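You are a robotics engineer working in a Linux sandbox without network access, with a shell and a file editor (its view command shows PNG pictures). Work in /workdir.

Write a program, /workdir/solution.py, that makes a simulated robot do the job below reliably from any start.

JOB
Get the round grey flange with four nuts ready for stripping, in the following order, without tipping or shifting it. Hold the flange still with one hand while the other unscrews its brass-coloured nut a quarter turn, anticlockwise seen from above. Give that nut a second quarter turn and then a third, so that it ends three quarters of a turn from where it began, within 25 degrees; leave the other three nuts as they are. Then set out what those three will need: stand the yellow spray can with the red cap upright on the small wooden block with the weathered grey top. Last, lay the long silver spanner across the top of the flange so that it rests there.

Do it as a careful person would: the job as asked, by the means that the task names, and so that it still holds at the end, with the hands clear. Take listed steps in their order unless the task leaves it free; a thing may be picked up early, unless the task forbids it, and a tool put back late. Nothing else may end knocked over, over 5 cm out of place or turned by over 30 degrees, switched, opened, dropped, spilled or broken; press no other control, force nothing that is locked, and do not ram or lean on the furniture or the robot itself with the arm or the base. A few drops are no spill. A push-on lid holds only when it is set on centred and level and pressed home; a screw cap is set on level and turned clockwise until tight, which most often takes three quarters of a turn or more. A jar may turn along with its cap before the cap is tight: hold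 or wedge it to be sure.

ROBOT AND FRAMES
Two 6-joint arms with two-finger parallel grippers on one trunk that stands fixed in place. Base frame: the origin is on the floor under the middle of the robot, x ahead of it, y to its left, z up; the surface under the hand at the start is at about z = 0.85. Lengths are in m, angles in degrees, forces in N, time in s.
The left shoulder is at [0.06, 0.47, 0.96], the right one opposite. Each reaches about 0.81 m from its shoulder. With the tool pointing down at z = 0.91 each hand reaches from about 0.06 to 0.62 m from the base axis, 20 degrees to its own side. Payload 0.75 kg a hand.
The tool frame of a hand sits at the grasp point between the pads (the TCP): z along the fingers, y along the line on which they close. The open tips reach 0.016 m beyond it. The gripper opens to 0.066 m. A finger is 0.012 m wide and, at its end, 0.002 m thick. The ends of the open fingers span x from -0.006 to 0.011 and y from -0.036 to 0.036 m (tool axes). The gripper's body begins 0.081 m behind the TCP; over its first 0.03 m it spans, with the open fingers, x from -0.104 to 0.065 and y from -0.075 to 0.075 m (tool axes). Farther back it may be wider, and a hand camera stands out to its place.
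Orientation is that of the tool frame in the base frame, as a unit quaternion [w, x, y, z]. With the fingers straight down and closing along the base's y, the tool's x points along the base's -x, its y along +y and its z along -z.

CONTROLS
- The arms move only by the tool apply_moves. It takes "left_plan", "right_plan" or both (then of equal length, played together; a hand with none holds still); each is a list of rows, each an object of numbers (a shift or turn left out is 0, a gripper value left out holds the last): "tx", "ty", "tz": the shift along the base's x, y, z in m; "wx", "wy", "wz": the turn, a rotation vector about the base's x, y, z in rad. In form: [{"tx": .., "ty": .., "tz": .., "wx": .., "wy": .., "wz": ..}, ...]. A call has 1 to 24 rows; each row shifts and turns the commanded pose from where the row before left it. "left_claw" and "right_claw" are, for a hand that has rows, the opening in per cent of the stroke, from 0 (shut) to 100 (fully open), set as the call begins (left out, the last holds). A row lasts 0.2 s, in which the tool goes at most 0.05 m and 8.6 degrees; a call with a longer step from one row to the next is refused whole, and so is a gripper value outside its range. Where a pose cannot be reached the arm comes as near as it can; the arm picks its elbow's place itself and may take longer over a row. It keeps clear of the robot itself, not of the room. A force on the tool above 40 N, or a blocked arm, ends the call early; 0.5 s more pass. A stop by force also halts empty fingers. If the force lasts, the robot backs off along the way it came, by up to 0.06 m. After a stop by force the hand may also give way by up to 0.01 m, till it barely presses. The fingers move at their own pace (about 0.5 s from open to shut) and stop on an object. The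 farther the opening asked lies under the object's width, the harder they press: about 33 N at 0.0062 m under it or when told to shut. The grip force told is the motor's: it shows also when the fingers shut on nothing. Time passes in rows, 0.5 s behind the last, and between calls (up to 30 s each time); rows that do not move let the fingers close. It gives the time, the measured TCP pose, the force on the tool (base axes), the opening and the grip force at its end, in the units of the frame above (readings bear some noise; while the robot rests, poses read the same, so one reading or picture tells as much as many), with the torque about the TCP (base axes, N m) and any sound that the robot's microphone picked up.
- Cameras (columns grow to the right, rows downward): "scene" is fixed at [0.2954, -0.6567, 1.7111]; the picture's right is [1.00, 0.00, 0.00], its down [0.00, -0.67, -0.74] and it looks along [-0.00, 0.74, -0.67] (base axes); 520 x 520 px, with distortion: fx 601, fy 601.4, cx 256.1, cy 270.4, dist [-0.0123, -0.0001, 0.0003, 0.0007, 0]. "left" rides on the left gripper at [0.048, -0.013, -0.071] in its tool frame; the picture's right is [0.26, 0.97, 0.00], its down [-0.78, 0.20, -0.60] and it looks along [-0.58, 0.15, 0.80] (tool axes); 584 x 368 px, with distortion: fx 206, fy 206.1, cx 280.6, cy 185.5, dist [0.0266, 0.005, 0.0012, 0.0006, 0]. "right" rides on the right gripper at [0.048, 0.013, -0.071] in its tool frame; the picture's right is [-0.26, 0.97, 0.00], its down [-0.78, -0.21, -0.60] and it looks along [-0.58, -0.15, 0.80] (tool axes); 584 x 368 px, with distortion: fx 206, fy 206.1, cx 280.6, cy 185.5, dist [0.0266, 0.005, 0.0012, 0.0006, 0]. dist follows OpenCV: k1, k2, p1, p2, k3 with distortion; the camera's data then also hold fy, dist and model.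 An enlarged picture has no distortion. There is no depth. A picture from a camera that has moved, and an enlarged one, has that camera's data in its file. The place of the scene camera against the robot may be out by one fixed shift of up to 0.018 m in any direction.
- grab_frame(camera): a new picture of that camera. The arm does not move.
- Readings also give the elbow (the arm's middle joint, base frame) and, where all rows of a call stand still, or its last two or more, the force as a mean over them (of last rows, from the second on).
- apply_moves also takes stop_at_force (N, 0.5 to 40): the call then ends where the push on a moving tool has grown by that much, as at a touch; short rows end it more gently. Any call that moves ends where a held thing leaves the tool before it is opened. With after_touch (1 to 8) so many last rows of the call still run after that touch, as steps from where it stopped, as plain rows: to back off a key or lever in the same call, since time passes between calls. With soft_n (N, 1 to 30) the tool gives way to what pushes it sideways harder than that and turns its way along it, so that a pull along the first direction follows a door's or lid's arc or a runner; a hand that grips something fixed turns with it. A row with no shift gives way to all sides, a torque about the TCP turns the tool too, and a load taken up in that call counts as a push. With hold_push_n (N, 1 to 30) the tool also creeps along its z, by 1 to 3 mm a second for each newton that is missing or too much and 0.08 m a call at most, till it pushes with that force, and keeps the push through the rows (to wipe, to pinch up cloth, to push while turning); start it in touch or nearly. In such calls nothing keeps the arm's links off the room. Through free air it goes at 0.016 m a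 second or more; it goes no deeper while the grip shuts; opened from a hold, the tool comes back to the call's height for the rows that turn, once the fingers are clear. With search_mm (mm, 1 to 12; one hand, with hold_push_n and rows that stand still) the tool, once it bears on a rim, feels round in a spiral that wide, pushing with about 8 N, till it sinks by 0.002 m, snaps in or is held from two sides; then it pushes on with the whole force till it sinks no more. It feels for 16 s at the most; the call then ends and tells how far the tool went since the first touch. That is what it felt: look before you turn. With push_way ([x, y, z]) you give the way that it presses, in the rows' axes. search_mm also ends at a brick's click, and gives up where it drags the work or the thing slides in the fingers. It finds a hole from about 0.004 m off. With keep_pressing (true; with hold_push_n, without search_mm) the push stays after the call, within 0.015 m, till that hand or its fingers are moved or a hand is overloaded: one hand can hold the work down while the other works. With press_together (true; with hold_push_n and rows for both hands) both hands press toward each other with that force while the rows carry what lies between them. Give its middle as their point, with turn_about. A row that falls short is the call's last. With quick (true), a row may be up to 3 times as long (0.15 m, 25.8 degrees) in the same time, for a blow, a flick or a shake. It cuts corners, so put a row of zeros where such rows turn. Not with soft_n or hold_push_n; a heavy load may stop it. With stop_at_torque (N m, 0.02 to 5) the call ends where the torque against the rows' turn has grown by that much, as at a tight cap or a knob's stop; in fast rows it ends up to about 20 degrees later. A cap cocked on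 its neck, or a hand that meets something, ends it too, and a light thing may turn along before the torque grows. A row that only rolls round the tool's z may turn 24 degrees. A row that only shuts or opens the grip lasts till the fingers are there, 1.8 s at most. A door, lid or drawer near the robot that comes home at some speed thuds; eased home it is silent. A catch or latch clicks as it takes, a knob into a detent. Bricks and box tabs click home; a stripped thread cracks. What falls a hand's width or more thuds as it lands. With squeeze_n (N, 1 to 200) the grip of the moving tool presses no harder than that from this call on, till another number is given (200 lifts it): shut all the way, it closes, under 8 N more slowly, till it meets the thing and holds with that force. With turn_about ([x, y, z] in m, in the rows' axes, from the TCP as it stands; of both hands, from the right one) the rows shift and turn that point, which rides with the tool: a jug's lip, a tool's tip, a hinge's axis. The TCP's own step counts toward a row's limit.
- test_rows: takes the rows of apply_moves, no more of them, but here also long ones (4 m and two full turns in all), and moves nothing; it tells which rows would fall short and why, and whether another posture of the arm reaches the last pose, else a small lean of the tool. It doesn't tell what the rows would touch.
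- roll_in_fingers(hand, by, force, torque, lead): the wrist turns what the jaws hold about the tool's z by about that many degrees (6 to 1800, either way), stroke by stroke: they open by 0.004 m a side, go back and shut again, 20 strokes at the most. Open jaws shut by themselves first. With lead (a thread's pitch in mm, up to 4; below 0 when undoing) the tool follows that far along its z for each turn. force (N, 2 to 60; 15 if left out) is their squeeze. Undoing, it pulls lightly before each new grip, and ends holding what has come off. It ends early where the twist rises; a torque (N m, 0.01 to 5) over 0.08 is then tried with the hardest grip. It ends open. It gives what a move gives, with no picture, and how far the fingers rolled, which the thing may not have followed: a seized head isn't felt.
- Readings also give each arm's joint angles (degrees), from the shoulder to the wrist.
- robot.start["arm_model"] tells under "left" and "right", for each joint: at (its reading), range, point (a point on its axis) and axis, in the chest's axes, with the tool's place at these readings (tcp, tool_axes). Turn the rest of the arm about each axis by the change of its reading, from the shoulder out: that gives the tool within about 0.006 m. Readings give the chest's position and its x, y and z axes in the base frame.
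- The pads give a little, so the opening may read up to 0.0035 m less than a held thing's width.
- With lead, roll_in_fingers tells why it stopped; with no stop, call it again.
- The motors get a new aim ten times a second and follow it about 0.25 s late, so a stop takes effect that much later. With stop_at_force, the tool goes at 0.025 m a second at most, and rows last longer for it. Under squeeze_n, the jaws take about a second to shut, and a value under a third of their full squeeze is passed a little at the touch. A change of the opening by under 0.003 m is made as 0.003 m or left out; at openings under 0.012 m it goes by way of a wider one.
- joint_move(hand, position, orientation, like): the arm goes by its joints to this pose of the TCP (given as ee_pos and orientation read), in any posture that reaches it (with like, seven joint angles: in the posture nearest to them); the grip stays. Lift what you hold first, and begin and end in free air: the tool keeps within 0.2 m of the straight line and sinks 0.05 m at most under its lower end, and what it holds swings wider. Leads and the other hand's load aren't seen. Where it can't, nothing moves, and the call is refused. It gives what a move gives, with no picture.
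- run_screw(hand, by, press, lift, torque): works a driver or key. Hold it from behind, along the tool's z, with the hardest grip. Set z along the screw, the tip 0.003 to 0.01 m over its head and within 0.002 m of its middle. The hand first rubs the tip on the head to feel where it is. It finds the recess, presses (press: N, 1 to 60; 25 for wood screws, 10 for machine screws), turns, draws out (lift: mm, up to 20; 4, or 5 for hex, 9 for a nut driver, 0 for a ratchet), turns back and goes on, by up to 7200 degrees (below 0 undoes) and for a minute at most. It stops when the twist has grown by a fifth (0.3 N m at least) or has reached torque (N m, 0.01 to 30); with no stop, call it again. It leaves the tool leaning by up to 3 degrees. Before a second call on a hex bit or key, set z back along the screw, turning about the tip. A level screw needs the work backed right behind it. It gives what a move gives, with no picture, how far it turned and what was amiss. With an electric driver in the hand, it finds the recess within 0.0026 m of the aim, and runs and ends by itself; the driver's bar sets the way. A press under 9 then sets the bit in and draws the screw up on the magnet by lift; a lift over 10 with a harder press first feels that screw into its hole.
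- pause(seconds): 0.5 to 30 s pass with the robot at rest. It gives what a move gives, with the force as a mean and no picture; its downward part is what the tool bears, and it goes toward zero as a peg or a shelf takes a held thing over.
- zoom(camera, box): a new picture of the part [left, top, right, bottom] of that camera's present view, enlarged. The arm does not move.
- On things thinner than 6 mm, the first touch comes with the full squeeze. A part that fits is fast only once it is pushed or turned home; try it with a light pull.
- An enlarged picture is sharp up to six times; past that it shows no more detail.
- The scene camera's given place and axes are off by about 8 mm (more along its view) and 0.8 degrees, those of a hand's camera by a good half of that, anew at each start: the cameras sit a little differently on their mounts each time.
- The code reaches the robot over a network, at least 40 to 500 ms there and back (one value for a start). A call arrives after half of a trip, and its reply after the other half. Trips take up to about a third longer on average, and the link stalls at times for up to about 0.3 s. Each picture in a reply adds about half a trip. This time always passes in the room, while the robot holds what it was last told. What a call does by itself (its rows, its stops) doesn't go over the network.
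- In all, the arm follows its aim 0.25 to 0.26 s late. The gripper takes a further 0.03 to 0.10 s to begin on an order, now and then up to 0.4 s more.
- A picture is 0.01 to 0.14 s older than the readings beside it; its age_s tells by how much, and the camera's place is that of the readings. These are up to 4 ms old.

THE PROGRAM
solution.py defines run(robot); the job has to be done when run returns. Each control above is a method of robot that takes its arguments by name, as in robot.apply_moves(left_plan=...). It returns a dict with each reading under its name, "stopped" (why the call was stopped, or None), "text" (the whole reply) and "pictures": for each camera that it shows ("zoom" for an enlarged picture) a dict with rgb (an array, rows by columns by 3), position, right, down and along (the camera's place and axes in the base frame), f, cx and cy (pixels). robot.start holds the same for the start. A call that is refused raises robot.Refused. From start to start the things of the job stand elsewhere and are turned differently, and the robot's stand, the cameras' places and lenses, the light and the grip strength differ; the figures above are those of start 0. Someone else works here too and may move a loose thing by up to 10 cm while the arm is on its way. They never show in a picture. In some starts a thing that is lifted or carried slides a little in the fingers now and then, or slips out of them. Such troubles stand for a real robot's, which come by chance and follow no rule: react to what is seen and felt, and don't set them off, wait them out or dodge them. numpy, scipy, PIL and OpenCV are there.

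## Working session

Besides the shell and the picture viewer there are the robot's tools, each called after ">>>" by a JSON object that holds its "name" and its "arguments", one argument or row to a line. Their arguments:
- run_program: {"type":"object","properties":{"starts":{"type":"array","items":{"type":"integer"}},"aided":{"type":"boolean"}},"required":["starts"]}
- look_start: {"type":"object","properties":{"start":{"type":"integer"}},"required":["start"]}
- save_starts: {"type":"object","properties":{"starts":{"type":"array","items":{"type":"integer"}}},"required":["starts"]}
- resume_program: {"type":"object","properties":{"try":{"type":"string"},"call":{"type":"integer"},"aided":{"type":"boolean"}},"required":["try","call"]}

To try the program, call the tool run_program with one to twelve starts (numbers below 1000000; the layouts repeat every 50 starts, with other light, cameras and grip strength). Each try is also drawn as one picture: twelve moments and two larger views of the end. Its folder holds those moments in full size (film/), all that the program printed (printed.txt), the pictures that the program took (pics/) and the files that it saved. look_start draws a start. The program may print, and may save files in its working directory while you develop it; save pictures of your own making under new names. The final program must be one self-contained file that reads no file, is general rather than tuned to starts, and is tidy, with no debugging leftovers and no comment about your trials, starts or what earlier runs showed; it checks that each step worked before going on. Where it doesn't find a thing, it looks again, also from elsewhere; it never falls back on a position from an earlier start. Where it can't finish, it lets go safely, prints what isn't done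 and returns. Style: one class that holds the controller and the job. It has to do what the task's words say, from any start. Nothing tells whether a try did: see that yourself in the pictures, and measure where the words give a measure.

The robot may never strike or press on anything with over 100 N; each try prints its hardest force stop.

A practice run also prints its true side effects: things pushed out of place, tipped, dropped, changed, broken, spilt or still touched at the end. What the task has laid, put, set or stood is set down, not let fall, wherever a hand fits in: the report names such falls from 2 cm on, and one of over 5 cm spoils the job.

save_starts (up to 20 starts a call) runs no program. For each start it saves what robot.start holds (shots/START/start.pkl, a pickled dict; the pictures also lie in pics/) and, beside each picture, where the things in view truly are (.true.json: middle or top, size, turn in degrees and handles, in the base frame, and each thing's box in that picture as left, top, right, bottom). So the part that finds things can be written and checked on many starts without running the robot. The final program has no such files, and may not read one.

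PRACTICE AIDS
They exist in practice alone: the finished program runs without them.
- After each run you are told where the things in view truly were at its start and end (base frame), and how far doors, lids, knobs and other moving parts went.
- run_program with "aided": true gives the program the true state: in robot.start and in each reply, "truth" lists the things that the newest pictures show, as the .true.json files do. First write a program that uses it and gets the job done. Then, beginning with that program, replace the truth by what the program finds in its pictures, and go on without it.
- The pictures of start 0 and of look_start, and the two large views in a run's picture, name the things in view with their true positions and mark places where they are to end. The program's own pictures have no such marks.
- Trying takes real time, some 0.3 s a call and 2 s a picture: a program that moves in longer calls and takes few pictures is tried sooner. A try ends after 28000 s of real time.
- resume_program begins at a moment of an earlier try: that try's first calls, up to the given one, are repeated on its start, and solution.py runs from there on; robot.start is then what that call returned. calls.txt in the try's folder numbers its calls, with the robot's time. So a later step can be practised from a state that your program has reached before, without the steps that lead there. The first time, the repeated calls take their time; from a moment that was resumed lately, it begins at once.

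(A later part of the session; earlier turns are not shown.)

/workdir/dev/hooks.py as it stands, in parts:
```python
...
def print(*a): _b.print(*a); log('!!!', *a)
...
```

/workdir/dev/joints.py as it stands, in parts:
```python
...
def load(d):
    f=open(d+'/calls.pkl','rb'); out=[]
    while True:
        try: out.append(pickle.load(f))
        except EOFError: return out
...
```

```bash
cd /workdir && sed -n 1,300p src/f_job.py
```

```text
# ------------------------------------------------------ the controller and job

ROW_KEYS = ("tx", "ty", "tz", "wx", "wy", "wz")
STILL = np.zeros(6)
OTHER = dict(left="right", right="left")
THINGS = ("flange", "can", "block", "spanner", "beam")
ATTEMPTS, HOLD_FORCE, LONGEST_STROKE = 5, 8, 33.0


def require(condition, trouble):
    if not condition:
        raise RuntimeError(trouble)


class FlangeJob:
    """Drives the robot through the job. A step that goes wrong raises RuntimeError and is begun afresh."""

    def __init__(self, robot):
        self.robot, self.state = robot, robot.start
        self.start_poses = {hand: self.reading(hand) for hand in HANDS}
        self.aimed_axes = {hand: self.reading(hand)[1] for hand in HANDS}
        self.skew = {hand: np.eye(3) for hand in HANDS}
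        self.rise = {hand: 0.0 for hand in HANDS}
        self.camera_error = {camera: np.zeros(3) for camera in (*HANDS, "scene")}
        self.load = {hand: None for hand in HANDS}
        self.layout, self.overviews = {}, []
        self.turned, self.corner, self.unseen_stroke = 0.0, None, 0.0

    # Readings and their corrections

    def reading(self, hand):
        axes = Rotation.from_quat(np.roll(self.state[hand + "_orientation"], -1)).as_matrix()
        return np.array(self.state[hand + "_ee_pos"]), axes

    def skew_at(self, hand, position):
        """The turn from the hand's read axes to its true ones; it goes round with the arm."""
        frame = turn(UP, azimuth(hand, position))
        return frame @ self.skew[hand] @ frame.T

    def as_read(self, hand, pose):
        return pose[0] - self.rise[hand] * UP, self.skew_at(hand, pose[0]).T @ pose[1]

    def pose(self, hand):
        position, axes = self.reading(hand)
        return position + self.rise[hand] * UP, self.skew_at(hand, position) @ axes

    def opening(self, hand):
        return self.state[hand + "_finger_gap"]

    def level(self, hand, seen, yaw=None):
        """Correct the hand's readings so that a thing it saw stands on the bench, with this yaw if given."""
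        tcp = self.pose(hand)[0]
        fix = Rotation.from_rotvec(swing_between(seen[1][:, 2], UP)).as_matrix()
        if yaw is not None:
            fix = turn(UP, yaw - heading(fix @ seen[1][:, 0])) @ fix
        frame = turn(UP, azimuth(hand, tcp))
        origin = tcp + fix @ (seen[0] - tcp)
        self.skew[hand] = frame.T @ fix @ frame @ self.skew[hand]
        self.rise[hand] += BENCH_Z - origin[2]
        return on_bench(origin[0], origin[1], heading(fix @ seen[1][:, 0]))

    def shift_layout(self, shift):
        self.layout = {name: shifted(pose, shift) for name, pose in self.layout.items()}
        self.camera_error["scene"] += shift

    # Moving

    def send(self, hand, steps, **options):
        """Run steps (a shift and a rotation vector each) as rows. Returns why the robot stopped, or None."""
        for first in range(0, len(steps), 24):
            batch = steps[first:first + 24]
            for step in batch:
                self.aimed_axes[hand] = Rotation.from_rotvec(step[3:]).as_matrix() @ self.aimed_axes[hand]
            rows = [dict(zip(ROW_KEYS, step.tolist())) for step in batch]
            self.state = self.robot.apply_moves(**{hand + "_plan": rows}, **options)
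            if self.state["stopped"] or "out of reach" in self.state["text"]:
                self.aimed_axes[hand] = self.reading(hand)[1]
                return self.state["stopped"] or "out of reach"
        return None

    def follow(self, hand, poses, stride):
        """Move from where the hand is through poses; the rows get shorter near full stretch."""
        steps, last = [], (self.reading(hand)[0], self.aimed_axes[hand])
        for pose in poses:
            target = self.as_read(hand, pose)
            change = np.r_[target[0] - last[0], rotvec(target[1] @ last[1].T)]
            length = min(stride, max(0.008, 0.4 * reach_slack(hand, target)))
            count = int(max(np.linalg.norm(change[:3]) / length, np.degrees(np.linalg.norm(change[3:])) / 6.5)) + 1
            steps += [change / count] * count
            last = target
        return self.send(hand, steps + [STILL])

    def settle(self, hand, pose, level=0.002, upright=0.004, tries=10):
        """Close in on a pose nearby, from above where it lies lower. Tells whether the soft joints got there."""
        for attempt in range(tries + 1):
            now = self.pose(hand)
            error = pose[0] - now[0]
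            askew = np.degrees(np.linalg.norm(rotvec(self.as_read(hand, pose)[1] @ self.aimed_axes[hand].T)))
            there = np.hypot(*error[:2]) < level and abs(error[2]) < upright and askew < 1.5
            if there or attempt == tries:
                return there
            self.follow(hand, [shifted(pose, 0.35 * max(-error[2] - upright, 0) * UP)], 0.012)

    def lift(self, hand, by, way=UP):
        """Draw the hand away by at least most of this distance, however hard it was pressing."""
        start = self.pose(hand)
        for _ in range(5):
            if (self.pose(hand)[0] - start[0]) @ way > 0.7 * by:
                break
            self.follow(hand, [within_reach(hand, shifted(start, by * way), 0.006)], 0.012)

    def travel(self, hand, pose, lowest=0.0):
        """Go to a pose in free air, over the things that are in the way."""
        name, points = self.load[hand] or (None, None)
        room = dict(without(self.layout, name), hand=self.pose(OTHER[hand]))
        for stride in (0.035, 0.015, 0.008):
            poses = route(room, hand, self.pose(hand), pose, self.opening(hand), points, lowest)
            if not self.follow(hand, poses, min(stride, 0.02) if name else stride):
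                return
        raise RuntimeError(f"the {hand} arm was stopped on its way")

    def park(self, hand):
        pose = SHOULDER[hand] + 0.26 * bearing(-20) + 0.20 * UP, tool_axes(-20, 80)
        if np.linalg.norm(pose[0] - self.pose(hand)[0]) > 0.05:
            self.travel(hand, pose)

    def grip(self, hand, gap):
        self.send(hand, [STILL], **{hand + "_claw": 100 * gap / FULL_GAP})

    def roll(self, hand, degrees):
        """Turn the wrist alone, anticlockwise seen from behind the hand."""
        count = int(abs(degrees) / 7) + 1
        step = np.r_[0, 0, 0, -np.radians(degrees) / count * self.aimed_axes[hand][:, 2]]
        self.send(hand, [step] * count + [STILL])

    def push_down(self, hand, force, inward=0.0, **options):
        """Sink until the hand bears on something with this force, slanting toward the shoulder if asked."""
        way = -UP - inward * bearing(azimuth(hand, self.pose(hand)[0]))
        for _ in range(4):
            before = self.pose(hand)[0][2]
            self.send(hand, [STILL] * 10, hold_push_n=force, push_way=(way / np.linalg.norm(way)).tolist(), **options)
            if before - self.pose(hand)[0][2] < 0.002:
                break

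    # Looking

    def view(self, camera):
        return self.view_of(camera, self.robot.grab_frame(camera=camera)["pictures"][camera])

    def placed(self, camera, picture, taken_at=None):
        """A picture with its camera's place corrected, and carried along if the hand has moved since."""
        if camera == "scene":
            return dict(picture, position=picture["position"] + self.camera_error[camera])
        then, now = taken_at or self.reading(camera), self.pose(camera)
        position = place(now, local(then, picture["position"]) + self.camera_error[camera])
        return dict(picture, position=position, **{a: now[1] @ then[1].T @ picture[a] for a in ("right", "down", "along")})

    def view_of(self, camera, picture):
        sides = () if camera == "scene" else (1, -1)
        fingers = [place(self.pose(camera), finger_corners(side, self.opening(camera))) for side in sides]
        return make_view(self.placed(camera, picture), fingers)

    def close_up(self, camera, point, radius):
        """An enlarged picture of what lies within a radius of a point."""
        whole = self.placed(camera, self.robot.start["pictures"][camera], self.start_poses.get(camera))
        height, width = whole["rgb"].shape[:2]
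        depth = max((point - whole["position"]) @ whole["along"], 0.03)
        half = np.clip(radius * whole["f"] / depth, 16, height / 2)
        u, v = np.clip(project(whole, point), half, [width - half, height - half])
        box = [int(u - half), int(v - half), int(u + half), int(v + half)]
        return self.view_of(camera, self.robot.zoom(camera=camera, box=box)["pictures"]["zoom"])

    def calibrate(self, hand, view):
        """Find the camera's true place on the hand from where the open fingers show."""
        pose, gap = self.pose(hand), self.opening(hand)
        bare = dict(view, clear=np.ones_like(view["clear"]))
        fits = [fit(bare, lambda eye: fingers_outline(gap), shifted(pose, pose[1] @ [x, y, 0]), [0.006] * 3 + [0.02] * 3, 0.005)
                for x, y in product((-0.004, 0.004), repeat=2)]
        seen, support, _ = max(fits, key=lambda result: result[1])
        if support > 0.7:
            self.camera_error[hand] = self.camera_error[hand] - local(pose, seen[0])
        return support > 0.7

    def look_from(self, hand, point, back, height, pitch):
        """Bring a hand's camera to bear on a point of the bench."""
        yaw = azimuth(hand, point)
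        back = min(back, level_distance(point, SHOULDER[hand]) - 0.2)
        pose = on_bench(*point[:2])[0] - back * bearing(yaw) + height * UP, tool_axes(yaw, pitch)
        while hand_clearance(self.layout, hand, within_reach(hand, pose, 0.04), FULL_GAP) < 0.04 and pose[0][2] < 1.2:
            pose = shifted(pose, 0.02 * UP)
        self.travel(hand, within_reach(hand, pose, 0.04))

    def survey(self, *names):
        """Find things in the scene camera's picture. Returns the names of those that don't show."""
        view, missing = self.view("scene"), []
        for name in names:
            seen = locate(view, name, (0.45, 0.0), 0.62, 0.8)
            if seen is None:
                missing.append(name)
                continue
            if name == "flange":
                near = self.close_up("scene", place(seen, [0, 0, 0.02]), 0.11)
                seen = face_brass(near, fit(near, flange_outline, seen, [0.03, 0.03, 0.03, 0.8, 0.8, 0.01], 0.003)[0])[0]
                seen = through_nut(seen, fit_nut(near, seen))
                self.camera_error["scene"][2] += BENCH_Z - seen[0][2]
                view = dict(view, position=view["position"] + (BENCH_Z - seen[0][2]) * UP)
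            self.layout[name] = on_bench(*seen[0][:2], yaw_of(seen))
        self.overviews.append(view)
        return missing

    def find(self, *names):
        """Find things with the scene camera, else with the arms out of its way, else from the hands."""
        missing = self.survey(*names)
        if missing:
            for hand in HANDS:
                self.park(hand)
            missing = self.survey(*missing)
        for hand, y in (("left", 0.35), ("left", 0.05), ("right", -0.35), ("right", -0.05)):
            if missing:
                self.look_from(hand, np.array([0.45, y]), 0.15, 0.30, 70)
                missing = [name for name in missing if self.sight(hand, name, (0.45, y), 0.35) is None]
                self.park(hand)
        require(set(missing) <= {"beam"}, f"cannot find the {' or the '.join(missing)}")

    def sight(self, hand, name, near=None, reach=0.14, slant=2.0):
        """Look for a thing with a hand's camera and enter it in the layout. Returns its pose or None."""
        view = self.view(hand)
        seen = locate(view, name, self.layout[name][0] if near is None else near, reach, slant)
        if seen is None:
            return None
        if name == "flange":
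            seen = face_brass(view, seen)[0]
        self.overviews.append(view)
        self.layout[name] = on_bench(*seen[0][:2], yaw_of(seen))
        return seen

    def sight_flange(self, hand, slant):
        """The flange and its brass nut as a hand sees them, near where the layout has them."""
        view, known = self.view(hand), self.layout["flange"]
        seen = locate(view, "flange", known[0], 0.06, slant)
        require(seen is not None, "the flange is not where it was")
        faced, clearness = face_brass(view, seen)
        if clearness < 0.3:
            faced = seen[0], seen[1] @ turn(UP, yaw_of(known) - yaw_of(seen))
        require(abs(wrap(yaw_of(faced) - yaw_of(known))) < 12, "the flange has been turned")
        nut = fit_nut(self.close_up(hand, place(faced, [BOLT_R, 0, BRASS_TOP]), 0.03), faced)
        return through_nut(faced, nut), nut

    def take_bearings(self, hand):
        """Bring a hand's readings and the layout into agreement by a look at the flange."""
        known = self.layout["flange"]
        shift = self.level(hand, self.sight_flange(hand, 4)[0], yaw_of(known))[0] - known[0]
        require(np.linalg.norm(shift) < 0.045, "the flange has been moved")
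        self.shift_layout(shift)

    # The nut

    def plan_hands(self):
        """Plan both hands' places on the flange; the can is set aside if it leaves the right arm no way."""
        def room_by_can(plan):
            return hand_clearance(dict(can=self.layout["can"]), "right", compose(self.layout["flange"], plan[1]), 0.0)

        free = plan_hold(without(self.layout, "can"))
        if room_by_can(free) < 0.05:
            self.look_at_can()
        if room_by_can(free) > 0.025:
            return free
        cramped = plan_hold(self.layout)
        if cramped[0] < free[0] + 0.3 and room_by_can(cramped) > 0.022:
            return cramped
        spot = plan_aside(self.layout, compose(self.layout["flange"], free[1]), self.overviews)
        require(spot is not None, "there is no place to set the can aside")
        self.set_can_aside(spot)
        return free

    def hold_flange(self, hold):
        """Press the right hand's fingertips on the flange at this pose in its frame."""
        self.grip("right", 0.0)
        self.travel("right", within_reach("right", shifted(compose(self.layout["flange"], hold), 0.065 * UP), 0.008))
        for height in (0.05, 0.025):
            self.settle("right", shifted(compose(self.layout["flange"], hold), height * UP), 0.004, 0.008, 4)
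            known = self.layout["flange"]
            seen, support, _ = fit(self.view("right"), flange_outline, known, [0.012, 0.012, 0.008, 2, 2, 0.01], 0.008)
            if height > 0.03:
                require(support > 0.45, "the flange is not under the right hand")
            if support > 0.45:
                self.shift_layout(self.level("right", seen)[0] - known[0])
        target = compose(self.layout["flange"], hold)
        self.settle("right", shifted(target, 0.015 * UP), 0.003, 0.008, 5)
        self.push_down("right", HOLD_FORCE, 0.2, keep_pressing=True)
        miss = self.pose("right")[0] - target[0]
        require(abs(miss[2]) < 0.006 and np.hypot(*miss[:2]) < 0.015, "the right hand missed the flange's top")

    def count_turn(self, nut):
        """Add up the nut's turn from where its corners point; they repeat every 60 degrees."""
        pose, support = nut
        require(support > 0.55, "the brass nut does not show clearly")
        corner = yaw_of(pose) - yaw_of(self.layout["flange"])
```

```bash
cd /workdir && sed -n 300,560p src/f_job.py; cat dev/hooks.py dev/mk.py dev/full.py dev/sec.sh dev/lib.py; ls dev runs
```

```text
        corner = yaw_of(pose) - yaw_of(self.layout["flange"])
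        if self.corner is not None:
            self.turned += self.unseen_stroke / 2 + wrap(corner - self.corner - self.unseen_stroke / 2, 60)
        self.corner, self.unseen_stroke = corner, 0.0

    def check_nut_from_above(self):
        seen, (nut, support) = self.sight_flange("left", 2)
        self.layout["flange"] = self.level("left", seen, yaw_of(self.layout["flange"]))
        self.count_turn((compose(self.layout["flange"], relative(seen, nut)), support))

    def check_nut_between_fingers(self):
        """Measure the nut from close by. Tells whether it showed well enough."""
        flange = self.layout["flange"]
        nut, support = fit_nut(self.close_up("left", place(flange, [BOLT_R, 0, BRASS_TOP]), 0.025), flange)
        if support > 0.7:
            self.layout["flange"] = shifted(flange, (nut[0] - place(flange, [BOLT_R, 0, 0])) * [1, 1, 0])
            self.count_turn((nut, support))
        return support > 0.7

    def stroke(self, lean, first, most):
        """Take the nut by two flats and turn it by at most this much, within the wrist's free sector."""
        def flats():
            return first + (self.corner + yaw_of(self.layout["flange"]) - first + 3) % 60 - 3

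        def at_nut(yaw):
            return nut_pose(self.layout["flange"], yaw, lean)

        now, yaw = self.pose("left"), flats()
        if np.linalg.norm(now[0] - at_nut(yaw)[0]) > 0.012 or abs(wrap(yaw_of(now) - yaw_of(at_nut(yaw)))) > 10:
            self.rise_off_nut()
            self.settle("left", backed(at_nut(yaw), NUT_HOVER), 0.004, 0.008, 4)
            self.check_nut_from_above()
            yaw += wrap(flats() - yaw, 60)
            self.settle("left", backed(at_nut(yaw), NUT_HOVER - 0.008), 0.003, 0.009, 4)
            self.settle("left", at_nut(yaw))
            self.check_nut_between_fingers()
        if not self.settle("left", at_nut(yaw), 0.003, 0.0045):
            return
        self.grip("left", 0.0)
        if abs(self.opening("left") - NUT_FLATS) < 0.0035:
            self.unseen_stroke = min(most, LONGEST_STROKE, first + STROKE_ROOM - 3 - yaw)
            self.roll("left", self.unseen_stroke)
        self.grip("left", NUT_GAP)
        if not self.check_nut_between_fingers():
            self.rise_off_nut()
            self.check_nut_from_above()

    def rise_off_nut(self):
        now = self.pose("left")
        missing = BENCH_Z + STUD_TOP + TIP_Z + 0.014 - now[0][2]
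        if missing > 0:
            self.lift("left", missing + 0.003, -now[1][:, 2])

    def turn_nut(self):
        self.find(*THINGS)
        self.park("right")
        self.look_from("left", self.layout["flange"][0], 0.07, 0.17, 78)
        self.survey(*THINGS)
        self.take_bearings("left")
        self.overviews.append(self.view("left"))
        self.park("left")
        self.look_from("right", self.layout["flange"][0], 0.13, 0.17, 60)
        self.take_bearings("right")
        _, hold, lean, first = self.plan_hands()
        self.hold_flange(hold)
        pressing = self.pose("right")[0]
        self.grip("left", NUT_GAP)
        above = backed(nut_pose(self.layout["flange"], first + STROKE_ROOM / 3, lean), 0.10)
        self.travel("left", within_reach("left", above))
        self.check_nut_from_above()
        for goal in (90, 180, 270):
            for _ in range(12):
                if self.turned > goal - 4:
                    break
                require(np.linalg.norm(self.pose("right")[0] - pressing) < 0.008, "the right hand has lost its hold")
                self.stroke(lean, first, goal - self.turned)
            require(abs(self.turned - goal) < 12 or goal < min(self.turned, 270), "the nut does not follow the fingers")
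        self.rise_off_nut()
        self.settle("left", within_reach("left", above), 0.01, 0.02, 3)
        self.check_nut_from_above()
        require(abs(self.turned - 270) < 15, "the nut is not at three quarters of a turn")
        self.withdraw()

    # The can

    def look_at_can(self):
        self.look_from("right", self.layout["can"][0], 0.09, 0.30, 70)
        require(self.sight("right", "can") is not None, "the can is not where it was")

    def holds(self, hand):
        width = dict(can=2 * CAP_R, spanner=SPANNER_W)[self.load[hand][0]]
        if abs(self.opening(hand) - width + 0.001) > 0.0045:
            self.load[hand] = None
        return self.load[hand] is not None

    def pick_can(self, destination, height):
        """Take the can by its cap, steeply but so that the arm reaches the destination, and raise it this high."""
        pitch = next((p for p in (55, 45, 35) if reach_slack("right", cap_pose(destination + 0.03 * UP, p)) > 0.045), 25)
        self.grip("right", FULL_GAP)
        self.look_at_can()
        self.travel("right", backed(cap_pose(self.layout["can"][0], pitch), 0.085))
        self.settle("right", backed(cap_pose(self.layout["can"][0], pitch), 0.07), 0.004, 0.008, 4)
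        seen, support, _ = fit(self.view("right"), can_outline, self.layout["can"], [0.01, 0.01, 0.006, 1, 1, 0.01], 0.008)
        require(support > 0.4, "the can is not before the fingers")
        foot = place(seen, [0, 0, CAP_GRIP_Z]) - CAP_GRIP_Z * UP
        for back in (0.05, 0.0):
            there = self.settle("right", backed(cap_pose(foot, pitch), back), 0.003, 0.006, 6)
        require(there, "the right hand does not get round the can's cap")
        self.grip("right", 0.0)
        self.load["right"] = "can", local(self.pose("right"), foot + CAN_POINTS)
        require(self.holds("right"), "the fingers missed the can")
        grip = relative((foot, turn(UP, azimuth("right", foot))), self.pose("right"))
        self.settle("right", shifted(self.pose("right"), height * UP), 0.008, 0.008, 5)
        require(self.holds("right"), "the can slipped out")
        return grip

    def carry_can(self, grip, foot):
        """Bring the can's foot here, the hand keeping its grip."""
        pose = compose((foot, turn(UP, azimuth("right", foot))), grip)
        require(reach_slack("right", pose) > 0.01, "the can's place is out of reach")
        self.travel("right", pose)
        self.settle("right", pose, 0.004, 0.008, 3)
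        require(self.holds("right"), "the can slipped out")

    def put_down(self, hand):
        """Lower what the hand holds until it is borne, let go and draw the fingers clear."""
        name, points = self.load[hand]
        self.push_down(hand, 2)
        foot = place(self.pose(hand), points).mean(axis=0)
        self.grip(hand, FULL_GAP if name == "can" else SPANNER_GAP - 0.008)
        self.load[hand] = None
        if name == "can":
            self.layout[name] = foot - CAN_POINTS.mean(axis=0), np.eye(3)
        self.lift(hand, 0.09, -self.pose(hand)[1][:, 2])

    def set_can_aside(self, spot):
        grip = self.pick_can(spot, 0.03)
        self.carry_can(grip, spot + 0.03 * UP)
        self.put_down("right")
        self.look_at_can()

    def sight_can_over_block(self, height):
        """The carried can as the left hand's camera sees it; the block is measured anew in the same picture."""
        view, known = self.view("left"), self.layout["block"]
        block = locate(view, "block", known[0], 0.14, 2)
        can = locate(view, "can", self.pose("right")[0], 0.05, 4, height)
        require(block is not None and can is not None, "the can and the block do not show")
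        self.layout["block"] = on_bench(*block[0][:2], yaw_of(block))
        return shifted(can, (BENCH_Z - block[0][2]) * UP)

    def stand_can(self):
        self.find("can", "block")
        self.grip("left", FULL_GAP)
        self.look_from("left", self.layout["block"][0], 0.19, 0.21, 60)
        require(self.sight("left", "block") is not None, "the block is not where it was")
        top = BLOCK[2]
        grip = self.pick_can(self.layout["block"][0] + top * UP, top + 0.03)
        require(self.sight("left", "block") is not None, "the block is not where it was")
        self.carry_can(grip, self.layout["block"][0] + (top + 0.03) * UP)
        for height in (0.03, 0.015, 0.012, 0.012, 0.012):
            can = self.sight_can_over_block(self.pose("right")[0][2] - grip[0][2] - BENCH_Z)
            miss = self.layout["block"][0] + (top + height) * UP - can[0]
            if height < 0.02 and np.hypot(*miss[:2]) < 0.005 and tilt_of(can) < 3:
                break
            upright = nudged(can, np.r_[miss, swing_between(can[1][:, 2], UP)])
            self.settle("right", compose(upright, relative(can, self.pose("right"))), 0.003, 0.006, 5)
            require(self.holds("right"), "the can slipped out")
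        require(np.hypot(*miss[:2]) < 0.012, "the can does not get over the block")
        self.put_down("right")
        can = locate(self.view("left"), "can", self.layout["block"][0], 0.06, 2, top)
        require(can is not None and level_distance(can[0], self.layout["block"][0]) < 0.025, "the can is not on the block")
        self.layout["can"] = on_bench(*can[0][:2])[0] + top * UP, np.eye(3)
        self.withdraw()

    # The spanner

    def pick_spanner(self):
        """Take the spanner by its middle. Returns the hand's pose in the spanner's frame."""
        self.grip("left", FULL_GAP)
        self.look_from("left", self.layout["spanner"][0], 0.06, 0.20, 80)
        require(self.sight("left", "spanner") is not None, "the spanner is not where it was")
        grip = plan_spanner_grip(self.layout, self.overviews)
        self.travel("left", shifted(compose(self.layout["spanner"], grip), 0.10 * UP))
        for height in (0.09, 0.04):
            self.settle("left", shifted(compose(self.layout["spanner"], grip), height * UP), 0.004, 0.01, 3)
            seen, support, _ = fit(self.view("left"), spanner_outline, self.layout["spanner"], [0.01, 0.01, 0.005, 0.5, 1, 4], 0.007)
            require(support > 0.4, "the spanner is not under the fingers")
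            self.layout["spanner"] = on_bench(*seen[0][:2], yaw_of(seen))
        self.grip("left", SPANNER_GAP)
        target = compose(self.layout["spanner"], grip)
        self.settle("left", shifted(target, 0.015 * UP), 0.003, 0.007, 5)
        self.push_down("left", 2)
        self.grip("left", 0.0)
        self.load["left"] = "spanner", local(grip, SPANNER_POINTS)
        require(self.holds("left"), "the fingers missed the spanner")
        self.lift("left", 0.05)
        require(self.holds("left"), "the spanner slipped out")
        return grip

    def lay_spanner(self):
        self.find("flange", "spanner")
        grip = self.pick_spanner()
        laid = plan_lay(self.layout, self.overviews, grip)[1]
        across = relative(self.layout["flange"], laid)
        self.travel("left", within_reach("left", shifted(compose(laid, grip), 0.085 * UP)), BENCH_Z + 0.13)
        for height in (0.06, 0.015):
            require(self.holds("left"), "the spanner slipped out")
            self.layout["flange"] = self.level("left", self.sight_flange("left", 2)[0])
            laid = compose(self.layout["flange"], across)
            self.settle("left", shifted(compose(laid, grip), height * UP), 0.003, 0.007, 5)
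        require(self.holds("left"), "the spanner slipped out")
        self.put_down("left")
        self.withdraw()
        flange = self.layout["flange"]
        seen = locate(self.close_up("scene", flange[0] + FLANGE_H * UP, 0.17), "spanner", flange[0], 0.05, 0.8, FLANGE_H)
        require(seen is not None and level_distance(seen[0], flange[0]) < 0.035, "the spanner is not across the flange")

    # The job

    def withdraw(self):
        """Set down what is held, free the fingers and park both hands."""
        for hand in HANDS:
            if self.load[hand] and self.holds(hand):
                self.put_down(hand)
            if hand == "left" and self.opening(hand) < NUT_GAP - 0.005:
                self.grip(hand, NUT_GAP)
            if self.pose(hand)[0][2] < BENCH_Z + 0.11:
                self.lift(hand, 0.08, -self.pose(hand)[1][:, 2] if hand == "left" else UP)
            self.park(hand)
            if self.opening(hand) < FULL_GAP - 0.003:
                self.grip(hand, FULL_GAP)

    def attempt(self, step):
        for _ in range(ATTEMPTS):
            try:
                step()
                return True
            except (RuntimeError, self.robot.Refused) as trouble:
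                print(f"Trouble: {trouble}.")
            try:
                self.withdraw()
            except (RuntimeError, self.robot.Refused) as trouble:
                print(f"Trouble while withdrawing: {trouble}.")
        return False

    def run(self):
        for hand in HANDS:
            self.calibrate(hand, self.view_of(hand, self.robot.start["pictures"][hand]))
        steps = [(self.turn_nut, "turning the brass nut"), (self.stand_can, "standing the can on the block"),
                 (self.lay_spanner, "laying the spanner across the flange")]
        for index, (step, _) in enumerate(steps):
            if not self.attempt(step):
                print("Not done: " + ", ".join(what for _, what in steps[index:]) + ".")
                return
        print(f"Done: the nut is turned by {self.turned:.0f} degrees, the can and the spanner are set out.")


def run(robot):
    FlangeJob(robot).run()


# ---- development hooks
import builtins as _b, pickle as _pk, time as _time
np.set_printoptions(precision=4, suppress=True, linewidth=200)
_LOG = open('log.txt', 'w')
_CALLS = open('calls.pkl', 'wb')
def log(*a): _b.print(*a, file=_LOG, flush=True)
def mm(v, d=1): return '[' + ' '.join(f'{x * 1000:.{d}f}' for x in v) + ']'
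def ls(v, d=0): return '[' + ' '.join(f'{x:.{d}f}' for x in v) + ']'
class Proxy:
    def __init__(s, robot): s._r = robot; s.start = robot.start; s.Refused = robot.Refused; s.n = 0; s.job = None; s.truth = {}; s.note(robot.start); s.last = robot.start
    def note(s, r):
        for t in r.get('truth') or []: s.truth[t['name']] = t
    def __getattr__(s, name):
        def call(**kw):
            r = getattr(s._r, name)(**kw); s.n += 1; s.note(r)
            _pk.dump((s.n, name, kw, {k: v for k, v in r.items() if k not in ('pictures', 'truth')}), _CALLS); _CALLS.flush()
            if 'left_ee_pos' in r and s.job:
                for h in [h for h in HANDS if h + '_plan' in kw] or HANDS:
                    rows = kw.get(h + '_plan', []); d = np.sum([[q[k] for k in ROW_KEYS] for q in rows] + [STILL], axis=0)
                    p = np.array(r[h + '_ee_pos']); R = Rotation.from_quat(np.roll(r[h + '_orientation'], -1)).as_matrix(); o = 'left' if h == 'right' else 'right'
                    log(f"#{s.n} t{r['t']:.0f} {h[0].upper()}{len(rows)}", *[f'{k}={round(v, 1) if isinstance(v, float) else v}' for k, v in kw.items() if not k.endswith(('_plan', '_way'))], mm(p), 'cmd', mm(d[:3]), f'{np.degrees(np.linalg.norm(d[3:])):.0f}d', 'err', mm(p - s.last[h + '_ee_pos'] - d[:3]),
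                        'rot', f"{np.degrees(np.linalg.norm(rotvec(R @ s.job.aimed_axes[h].T))):.1f}", 'F', ls(r[h + '_force']), 'gap', round(r[h + '_finger_gap'] * 1000, 1), f"{r[h + '_gripper_force']:.0f}N", 'o', mm([r[o + '_ee_pos'][2]]), f"{r[o + '_force'][2]:.0f}", r['stopped'] or '')
                extra = [l for l in r['text'].split('\n') if l.strip() and not l.startswith(('left_', 'right_', 't:', 'chest')) and 'joints allow' not in l]
                if extra: log('   ', ' | '.join(extra)[:400])
                s.last = r
            elif name == 'test_rows': log('test', r['text'][:300])
            return r
        return call
_view_of = FlangeJob.view_of
def view_of(self, camera, picture):
    v = _view_of(self, camera, picture); n = self.robot.n
    _pk.dump(dict({k: x for k, x in v.items() if k not in ('maps', 'clear')}, clear=v['clear'].astype(np.uint8), layout=dict(self.layout), tools={h: self.pose(h) for h in HANDS}, gaps={h: self.opening(h) for h in HANDS}, truth=dict(self.robot.truth)), open(f'v{n:03d}_{camera}.pkl', 'wb'))
    log(f'  v{n:03d}_{camera}')
    return v
FlangeJob.view_of = view_of
def fmt(x):
    if isinstance(x, tuple) and len(x) == 2 and np.shape(x[1]) == (3, 3): return f'({mm(x[0])} yaw {yaw_of(x):.1f} tilt {tilt_of(x):.1f})'
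    if isinstance(x, dict): return '{..}' if 'rgb' in x else '{' + ', '.join(f'{k}: {fmt(v)}' for k, v in x.items()) + '}'
    if isinstance(x, (tuple, list)): return '(' + ', '.join(fmt(y) for y in x[:6]) + ')'
    if isinstance(x, (float, np.floating)): return f'{x:.4g}'
    return str(x)
def trace(owner, name):
    f = owner[name] if isinstance(owner, dict) else getattr(owner, name)
    def g(*a, **k):
        r = f(*a, **k)
        log('  >', name, fmt([x for x in a if isinstance(x, (str, int, float))]), '->', fmt(r))
        if name == 'level': log('     skew', ls(np.degrees(rotvec(a[0].skew[a[1]])), 1), 'rise', mm([a[0].rise[a[1]]]))
        return r
    owner.__setitem__(name, g) if isinstance(owner, dict) else setattr(owner, name, g)
for _n in list(globals()):
    if _n in ('locate', 'face_brass', 'fit_nut', 'plan_hold', 'plan_aside', 'plan_spanner_grip'): trace(globals(), _n)
for _n in dir(FlangeJob):
    if _n.startswith(('calibrate', 'settle', 'level', 'sight_can')): trace(FlangeJob, _n)
def dev_job(robot):
    p = Proxy(robot); job = FlangeJob(p); p.job = job; return job
def print(*a): _b.print(*a); log('!!!', *a)
_count = FlangeJob.count_turn
def count_turn(self, nut):
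    _count(self, nut); t = self.robot.truth.get('brass flange nut', {}).get('now')
    log(f'  = turned {self.turned:.1f} truth', t and round(t - 1080, 1), 'nut in tool', mm(local(self.pose('left'), place(nut[0], [0, 0, BRASS_TOP]))))
FlangeJob.count_turn = count_turn
def announce(name):
    f = getattr(FlangeJob, name)
    def g(*a, **k):
        log('==', name); return f(*a, **k)
    setattr(FlangeJob, name, g)
for _n in ('turn_nut', 'hold_flange', 'stroke', 'pick_can', 'carry_can', 'put_down', 'stand_can', 'pick_spanner', 'lay_spanner', 'withdraw'): announce(_n)
_fit = fit
import sys as _sys
def fit(*a):
    r = _fit(*a)
    if _sys._getframe(1).f_locals.get('self') is not None and _sys._getframe(1).f_code.co_name not in ('<listcomp>', 'calibrate'): log('  > fit', fmt(r), 'moved', mm(r[0][0] - a[2][0]))
    return r
import sys,glob
src=''.join(open(f).read() for f in sorted(glob.glob('/workdir/src/*.py')))
if sys.argv[1]!='final': src+=open('/workdir/dev/hooks.py').read()+open('/workdir/dev/'+sys.argv[1]).read()
compile(src,'solution.py','exec'); open('/workdir/solution.py','w').write(src)
def run(robot):
    dev_job(robot).run()
#!/bin/bash
# sec.sh run from-pattern lines [skip-pattern]
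awk -v p="$2" '$0 ~ p {f=1} f' runs/$1/log.txt | grep -v "${4:-zzzz}" | sed -e 's/ rot [0-9.]* / /; s/ o \[[0-9.]*\] -\?[0-9]* / /; s/ 0d err/ err/; s/\.[0-9]\([] ]\)/\1/g' | cut -c1-170 | head -$3
import sys,types,glob,pickle,json,os
sys.path.insert(0,'/workdir/dev')
from mont import mont
def build(parts=None):
    fs=sorted(glob.glob('/workdir/src/*.py'))
    return ''.join(open(f).read() for f in fs if parts is None or os.path.basename(f)[0] in parts)
S=types.ModuleType('S'); exec(compile(build(),'solution','exec'),S.__dict__)
globals().update({k:v for k,v in S.__dict__.items() if not k.startswith('__')})
np.set_printoptions(precision=4,suppress=True,linewidth=200)
def qR(q): return Rotation.from_quat([q[1],q[2],q[3],q[0]]).as_matrix()
def draw(view,outline,pose,im=None,col=(255,0,255),k=1):
    if im is None:
        im=view['rgb'].copy()
        if k!=1: im=cv2.resize(im,None,fx=k,fy=k,interpolation=cv2.INTER_CUBIC)
    e=outline(local(pose,view['position']))
    for u in (project(view,place(pose,e[:,:3]))+.5)*k-.5:
        if abs(u).max()<5000: cv2.circle(im,(int(round(u[0]*16)),int(round(u[1]*16))),14,col,-1,cv2.LINE_AA,4)
    return im
TN=dict(flange='bolted pipe flange',can='rust remover',block='weathered block',spanner='bench spanner',beam='pine trial beam')
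dev:
base.py
calib.py
cols.py
e1.py
e2.py
e3.py
e4.py
e5.py
e6.py
e7.py
e8.py
full.py
grid.py
hooks.py
joints.py
lay.pkl
layouts.py
lib.py
m.png
m2.png
mk.py
mont.py
rect.py
scenes_0.png
scenes_12.png
scenes_18.png
scenes_6.png
sec.sh
t_can.py
t_dims.py
t_dims2.py
t_nut.py
t_plan.py
t_scene.py
t_skew.py
t_tips.py
topview.py

runs:
003_start6
004_start11
005_start16
006_start10
006_start11
006_start17
006_start8
007_start2
007_start8
008_start21
009_start1
009_start11
009_start6
009_start7
010_start1
010_start8
011_start1
011_start2
011_start7
```

```bash
cd /workdir && cat > dev/t_truth.py <<'E'
import sys,glob,pickle,numpy as np
run=sys.argv[1]; names=sys.argv[2:]
last={}
for f in sorted(glob.glob(f'/workdir/runs/{run}/v*.pkl')):
    v=pickle.load(open(f,'rb'))
    for n,t in v['truth'].items():
        if any(k in n for k in names):
            s={k:x for k,x in t.items() if k in('middle','top','turn','turn_deg','now','tilt','yaw')}
            if str(s)!=last.get(n): print(f.split('/')[-1],n,s); last[n]=str(s)
E
python3 - <<'E'
import pickle
v=pickle.load(open('/workdir/runs/011_start2/v001_scene.pkl','rb')) if __import__('os').path.exists('/workdir/runs/011_start2/v001_scene.pkl') else None
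import glob
v=pickle.load(open(sorted(glob.glob('/workdir/runs/011_start2/v*.pkl'))[-1],'rb'))
for n,t in v['truth'].items(): print(n,t)
E
ls runs/011_start2 | head -20
```

```text
bolted pipe flange {'name': 'bolted pipe flange', 'centre': [0.486, 0.151, 0.867], 'size': [0.15, 0.15, 0.034], 'yaw': -117.0, 'tilt': 0, 'foot_top_z': [0.85, 0.884]}
brass flange nut {'name': 'brass flange nut', 'centre': [0.537, 0.167, 0.898], 'handles': [[0.537, 0.167, 0.898]], 'moves': 'turns', 'axis': [0.0, 0.0, 1.0], 'pivot': [0.537, 0.167, 0.897], 'now': 1347.1, 'shut_open': [0.0, 1440.0]}
rust remover {'name': 'rust remover', 'centre': [0.259, -0.041, 1.008], 'size': [0.06, 0.06, 0.235], 'yaw': 30.0, 'tilt': 0, 'foot_top_z': [0.89, 1.125]}
weathered block {'name': 'weathered block', 'centre': [0.262, -0.039, 0.87], 'size': [0.15, 0.07, 0.04], 'yaw': -119.0, 'tilt': 0, 'foot_top_z': [0.85, 0.89]}
bench spanner {'name': 'bench spanner', 'centre': [0.498, 0.147, 0.887], 'size': [0.268, 0.039, 0.007], 'yaw': -27.0, 'tilt': 0, 'foot_top_z': [0.884, 0.891]}
black flange nut {'name': 'black flange nut', 'centre': [0.435, 0.134, 0.891], 'handles': [[0.435, 0.134, 0.891]], 'moves': 'turns', 'axis': [0.0, 0.0, 1.0], 'pivot': [0.435, 0.134, 0.89], 'now': -0.0, 'shut_open': [0.0, 1440.0]}
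nut collar {'name': 'nut collar', 'centre': [0.469, 0.202, 0.885], 'moves': 'slides', 'axis': [0.0, 0.0, 1.0], 'now': -0.0, 'shut_open': [-0.001, 0.009]}
zinc flange nut {'name': 'zinc flange nut', 'centre': [0.469, 0.202, 0.891], 'handles': [[0.469, 0.202, 0.891]], 'moves': 'turns', 'axis': [0.0, 0.0, 1.0], 'pivot': [0.469, 0.202, 0.89], 'now': -0.0, 'shut_open': [0.0, 1440.0]}
outer nail {'name': 'outer nail', 'centre': [0.54, -0.03, 0.93], 'moves': 'slides', 'axis': [0.0, 0.0, -1.0], 'now': 0.0, 'shut_open': [0.0, 0.03]}
inner nail {'name': 'inner nail', 'centre': [0.54, -0.1, 0.93], 'moves': 'slides', 'axis': [0.0, 0.0, -1.0], 'now': 0.0, 'shut_open': [0.0, 0.03]}
rusty flange nut {'name': 'rusty flange nut', 'centre': [0.503, 0.099, 0.891], 'handles': [[0.503, 0.099, 0.891]], 'moves': 'turns', 'axis': [0.0, 0.0, 1.0], 'pivot': [0.503, 0.099, 0.89], 'now': -0.0, 'shut_open': [0.0, 1440.0]}
black screw {'name': 'black screw', 'centre': [0.54, -0.19, 0.902], 'moves': 'slides', 'axis': [0.0, 0.0, -1.0], 'now': 0.029, 'shut_open': [0.0, 0.029]}
pine trial beam {'name': 'pine trial beam', 'centre': [0.54, -0.19, 0.885], 'size': [0.42, 0.09, 0.07], 'yaw': 90.0, 'tilt': 0, 'foot_top_z': [0.85, 0.92]}
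trigger {'name': 'trigger', 'centre': [0.641, -0.624, 1.029], 'handles': [[0.635, -0.624, 1.029]], 'moves': 'slides', 'axis': [1.0, -0.03, 0.0], 'now': -0.0, 'shut_open': [0.0, 0.008]}
first brass screw {'name': 'first brass screw', 'centre': [0.54, -0.35, 0.931], 'moves': 'slides', 'axis': [0.0, 0.0, -1.0], 'now': 0.0, 'shut_open': [0.0, 0.029]}
cordless riveter {'name': 'cordless riveter', 'centre': [0.65, -0.515, 1.012], 'size': [0.253, 0.072, 0.195], 'yaw': -179.0, 'tilt': 180, 'foot_top_z': [0.915, 1.109], 'handles': [[0.678, -0.515, 0.995]]}
second brass screw {'name': 'second brass screw', 'centre': [0.54, -0.27, 0.931], 'moves': 'slides', 'axis': [0.0, 0.0, -1.0], 'now': 0.0, 'shut_open': [0.0, 0.029]}
impact wrench {'name': 'impact wrench', 'centre': [0.666, -0.625, 1.019], 'size': [0.152, 0.074, 0.21], 'yaw': 178.0, 'tilt': 180, 'foot_top_z': [0.915, 1.124], 'handles': [[0.678, -0.625, 0.995]]}
bracket with rivet {'name': 'bracket with rivet', 'centre': [0.53, 0.39, 0.885], 'size': [0.14, 0.08, 0.07], 'yaw': 90.0, 'tilt': 0, 'foot_top_z': [0.85, 0.92]}
spare purple battery pack {'name': 'spare purple battery pack', 'centre': [0.74, 0.13, 0.882], 'size': [0.116, 0.078, 0.064], 'yaw': 100.0, 'tilt': 180, 'foot_top_z': [0.85, 0.914]}
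charge check button {'name': 'charge check button', 'centre': [0.731, 0.067, 0.87], 'handles': [[0.732, 0.063, 0.87]], 'moves': 'slides', 'axis': [-0.17, 0.98, 0.0], 'now': -0.0, 'shut_open': [0.0, 0.003]}
claw hammer {'name': 'claw hammer', 'centre': [0.67, -0.216, 0.862], 'size': [0.312, 0.024, 0.125], 'yaw': -90.0, 'tilt': 90, 'foot_top_z': [0.849, 0.874], 'handles': [[0.655, -0.13, 0.861]]}
cable splice {'name': 'cable splice', 'centre': [0.51, 0.57, 0.857], 'size': [0.18, 0.016, 0.014], 'yaw': 90.0, 'tilt': 0, 'foot_top_z': [0.85, 0.864]}
impact wrench socket {'name': 'impact wrench socket', 'centre': [0.568, -0.622, 1.087], 'moves': 'turns', 'axis': [-1.0, 0.03, 0.0], 'pivot': [0.59, -0.622, 1.087], 'now': 0.0, 'shut_open': [0.0, 360.0]}
direction switch {'name': 'direction switch', 'centre': [0.662, -0.631, 1.051], 'handles': [[0.661, -0.656, 1.051]], 'moves': 'slides', 'axis': [-0.03, -1.0, 0.0], 'now': 0.006, 'shut_open': [-0.006, 0.006]}
zinc bolt {'name': 'zinc bolt', 'centre': [0.776, 0.478, 0.861], 'size': [0.046, 0.017, 0.02], 'yaw': 87.0, 'tilt': 30, 'foot_top_z': [0.846, 0.876]}
blue bolt bin {'name': 'blue bolt bin', 'centre': [0.72, 0.48, 0.887], 'size': [0.114, 0.161, 0.075], 'yaw': -90.0, 'tilt': 0, 'foot_top_z': [0.85, 0.925]}
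red nut bin {'name': 'red nut bin', 'centre': [0.72, 0.61, 0.887], 'size': [0.114, 0.161, 0.075], 'yaw': -90.0, 'tilt': 0, 'foot_top_z': [0.85, 0.925]}
calls.pkl
calls.txt
film
film.png
log.txt
pics
printed.txt
solution.py
v000_left.pkl
v000_right.pkl
v001_scene.pkl
v002_scene.pkl
v006_scene.pkl
v007_scene.pkl
v008_left.pkl
v009_left.pkl
v010_left.pkl
v014_right.pkl
v015_right.pkl
v019_right.pkl
```

```bash
cd /workdir && cat > dev/t_truth.py <<'E'
import sys,glob,pickle,numpy as np
run=sys.argv[1]; names=sys.argv[2:]
last={}
for f in sorted(glob.glob(f'/workdir/runs/{run}/v*.pkl')):
    v=pickle.load(open(f,'rb'))
    for n,t in v['truth'].items():
        if any(k in n for k in names):
            s=[t.get(k) for k in('centre','yaw','tilt','now') if k in t]
            if str(s)!=last.get(n): print(f.split('/')[-1],n,s); last[n]=str(s)
E
python3 dev/t_truth.py 011_start2 "pipe flange"; python3 dev/t_truth.py 011_start1 "pipe flange"; python3 dev/t_truth.py 011_start7 "pipe flange"; grep -n "==" runs/011_start2/log.txt | tr '\n' ' '
```

```text
v000_left.pkl bolted pipe flange [[0.49, 0.148, 0.867], -120.0, 0]
v076_left.pkl bolted pipe flange [[0.489, 0.149, 0.867], -119.0, 0]
v081_left.pkl bolted pipe flange [[0.488, 0.149, 0.867], -119.0, 0]
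v086_left.pkl bolted pipe flange [[0.487, 0.15, 0.867], -118.0, 0]
v109_left.pkl bolted pipe flange [[0.486, 0.151, 0.867], -117.0, 0]
v000_left.pkl bolted pipe flange [[0.533, 0.185, 0.867], -87.0, 0]
v000_left.pkl bolted pipe flange [[0.553, 0.119, 0.867], 90.0, 0]
5:== turn_nut 48:== hold_flange 78:== stroke 107:== stroke 136:== stroke 144:== stroke 174:== stroke 183:== stroke 192:== stroke 221:== stroke 229:== stroke 238:== stroke 267:== stroke 275:== stroke 316:== withdraw 324:== stand_can 332:== pick_can 354:== carry_can 367:== put_down 375:== withdraw 378:== lay_spanner 386:== pick_spanner 434:== put_down 439:== withdraw 445:== withdraw 446:== lay_spanner 459:== pick_spanner 465:== withdraw 467:== lay_spanner 480:== pick_spanner 486:== withdraw 488:== lay_spanner 501:== pick_spanner 507:== withdraw 509:== lay_spanner 522:== pick_spanner 528:== withdraw 
```

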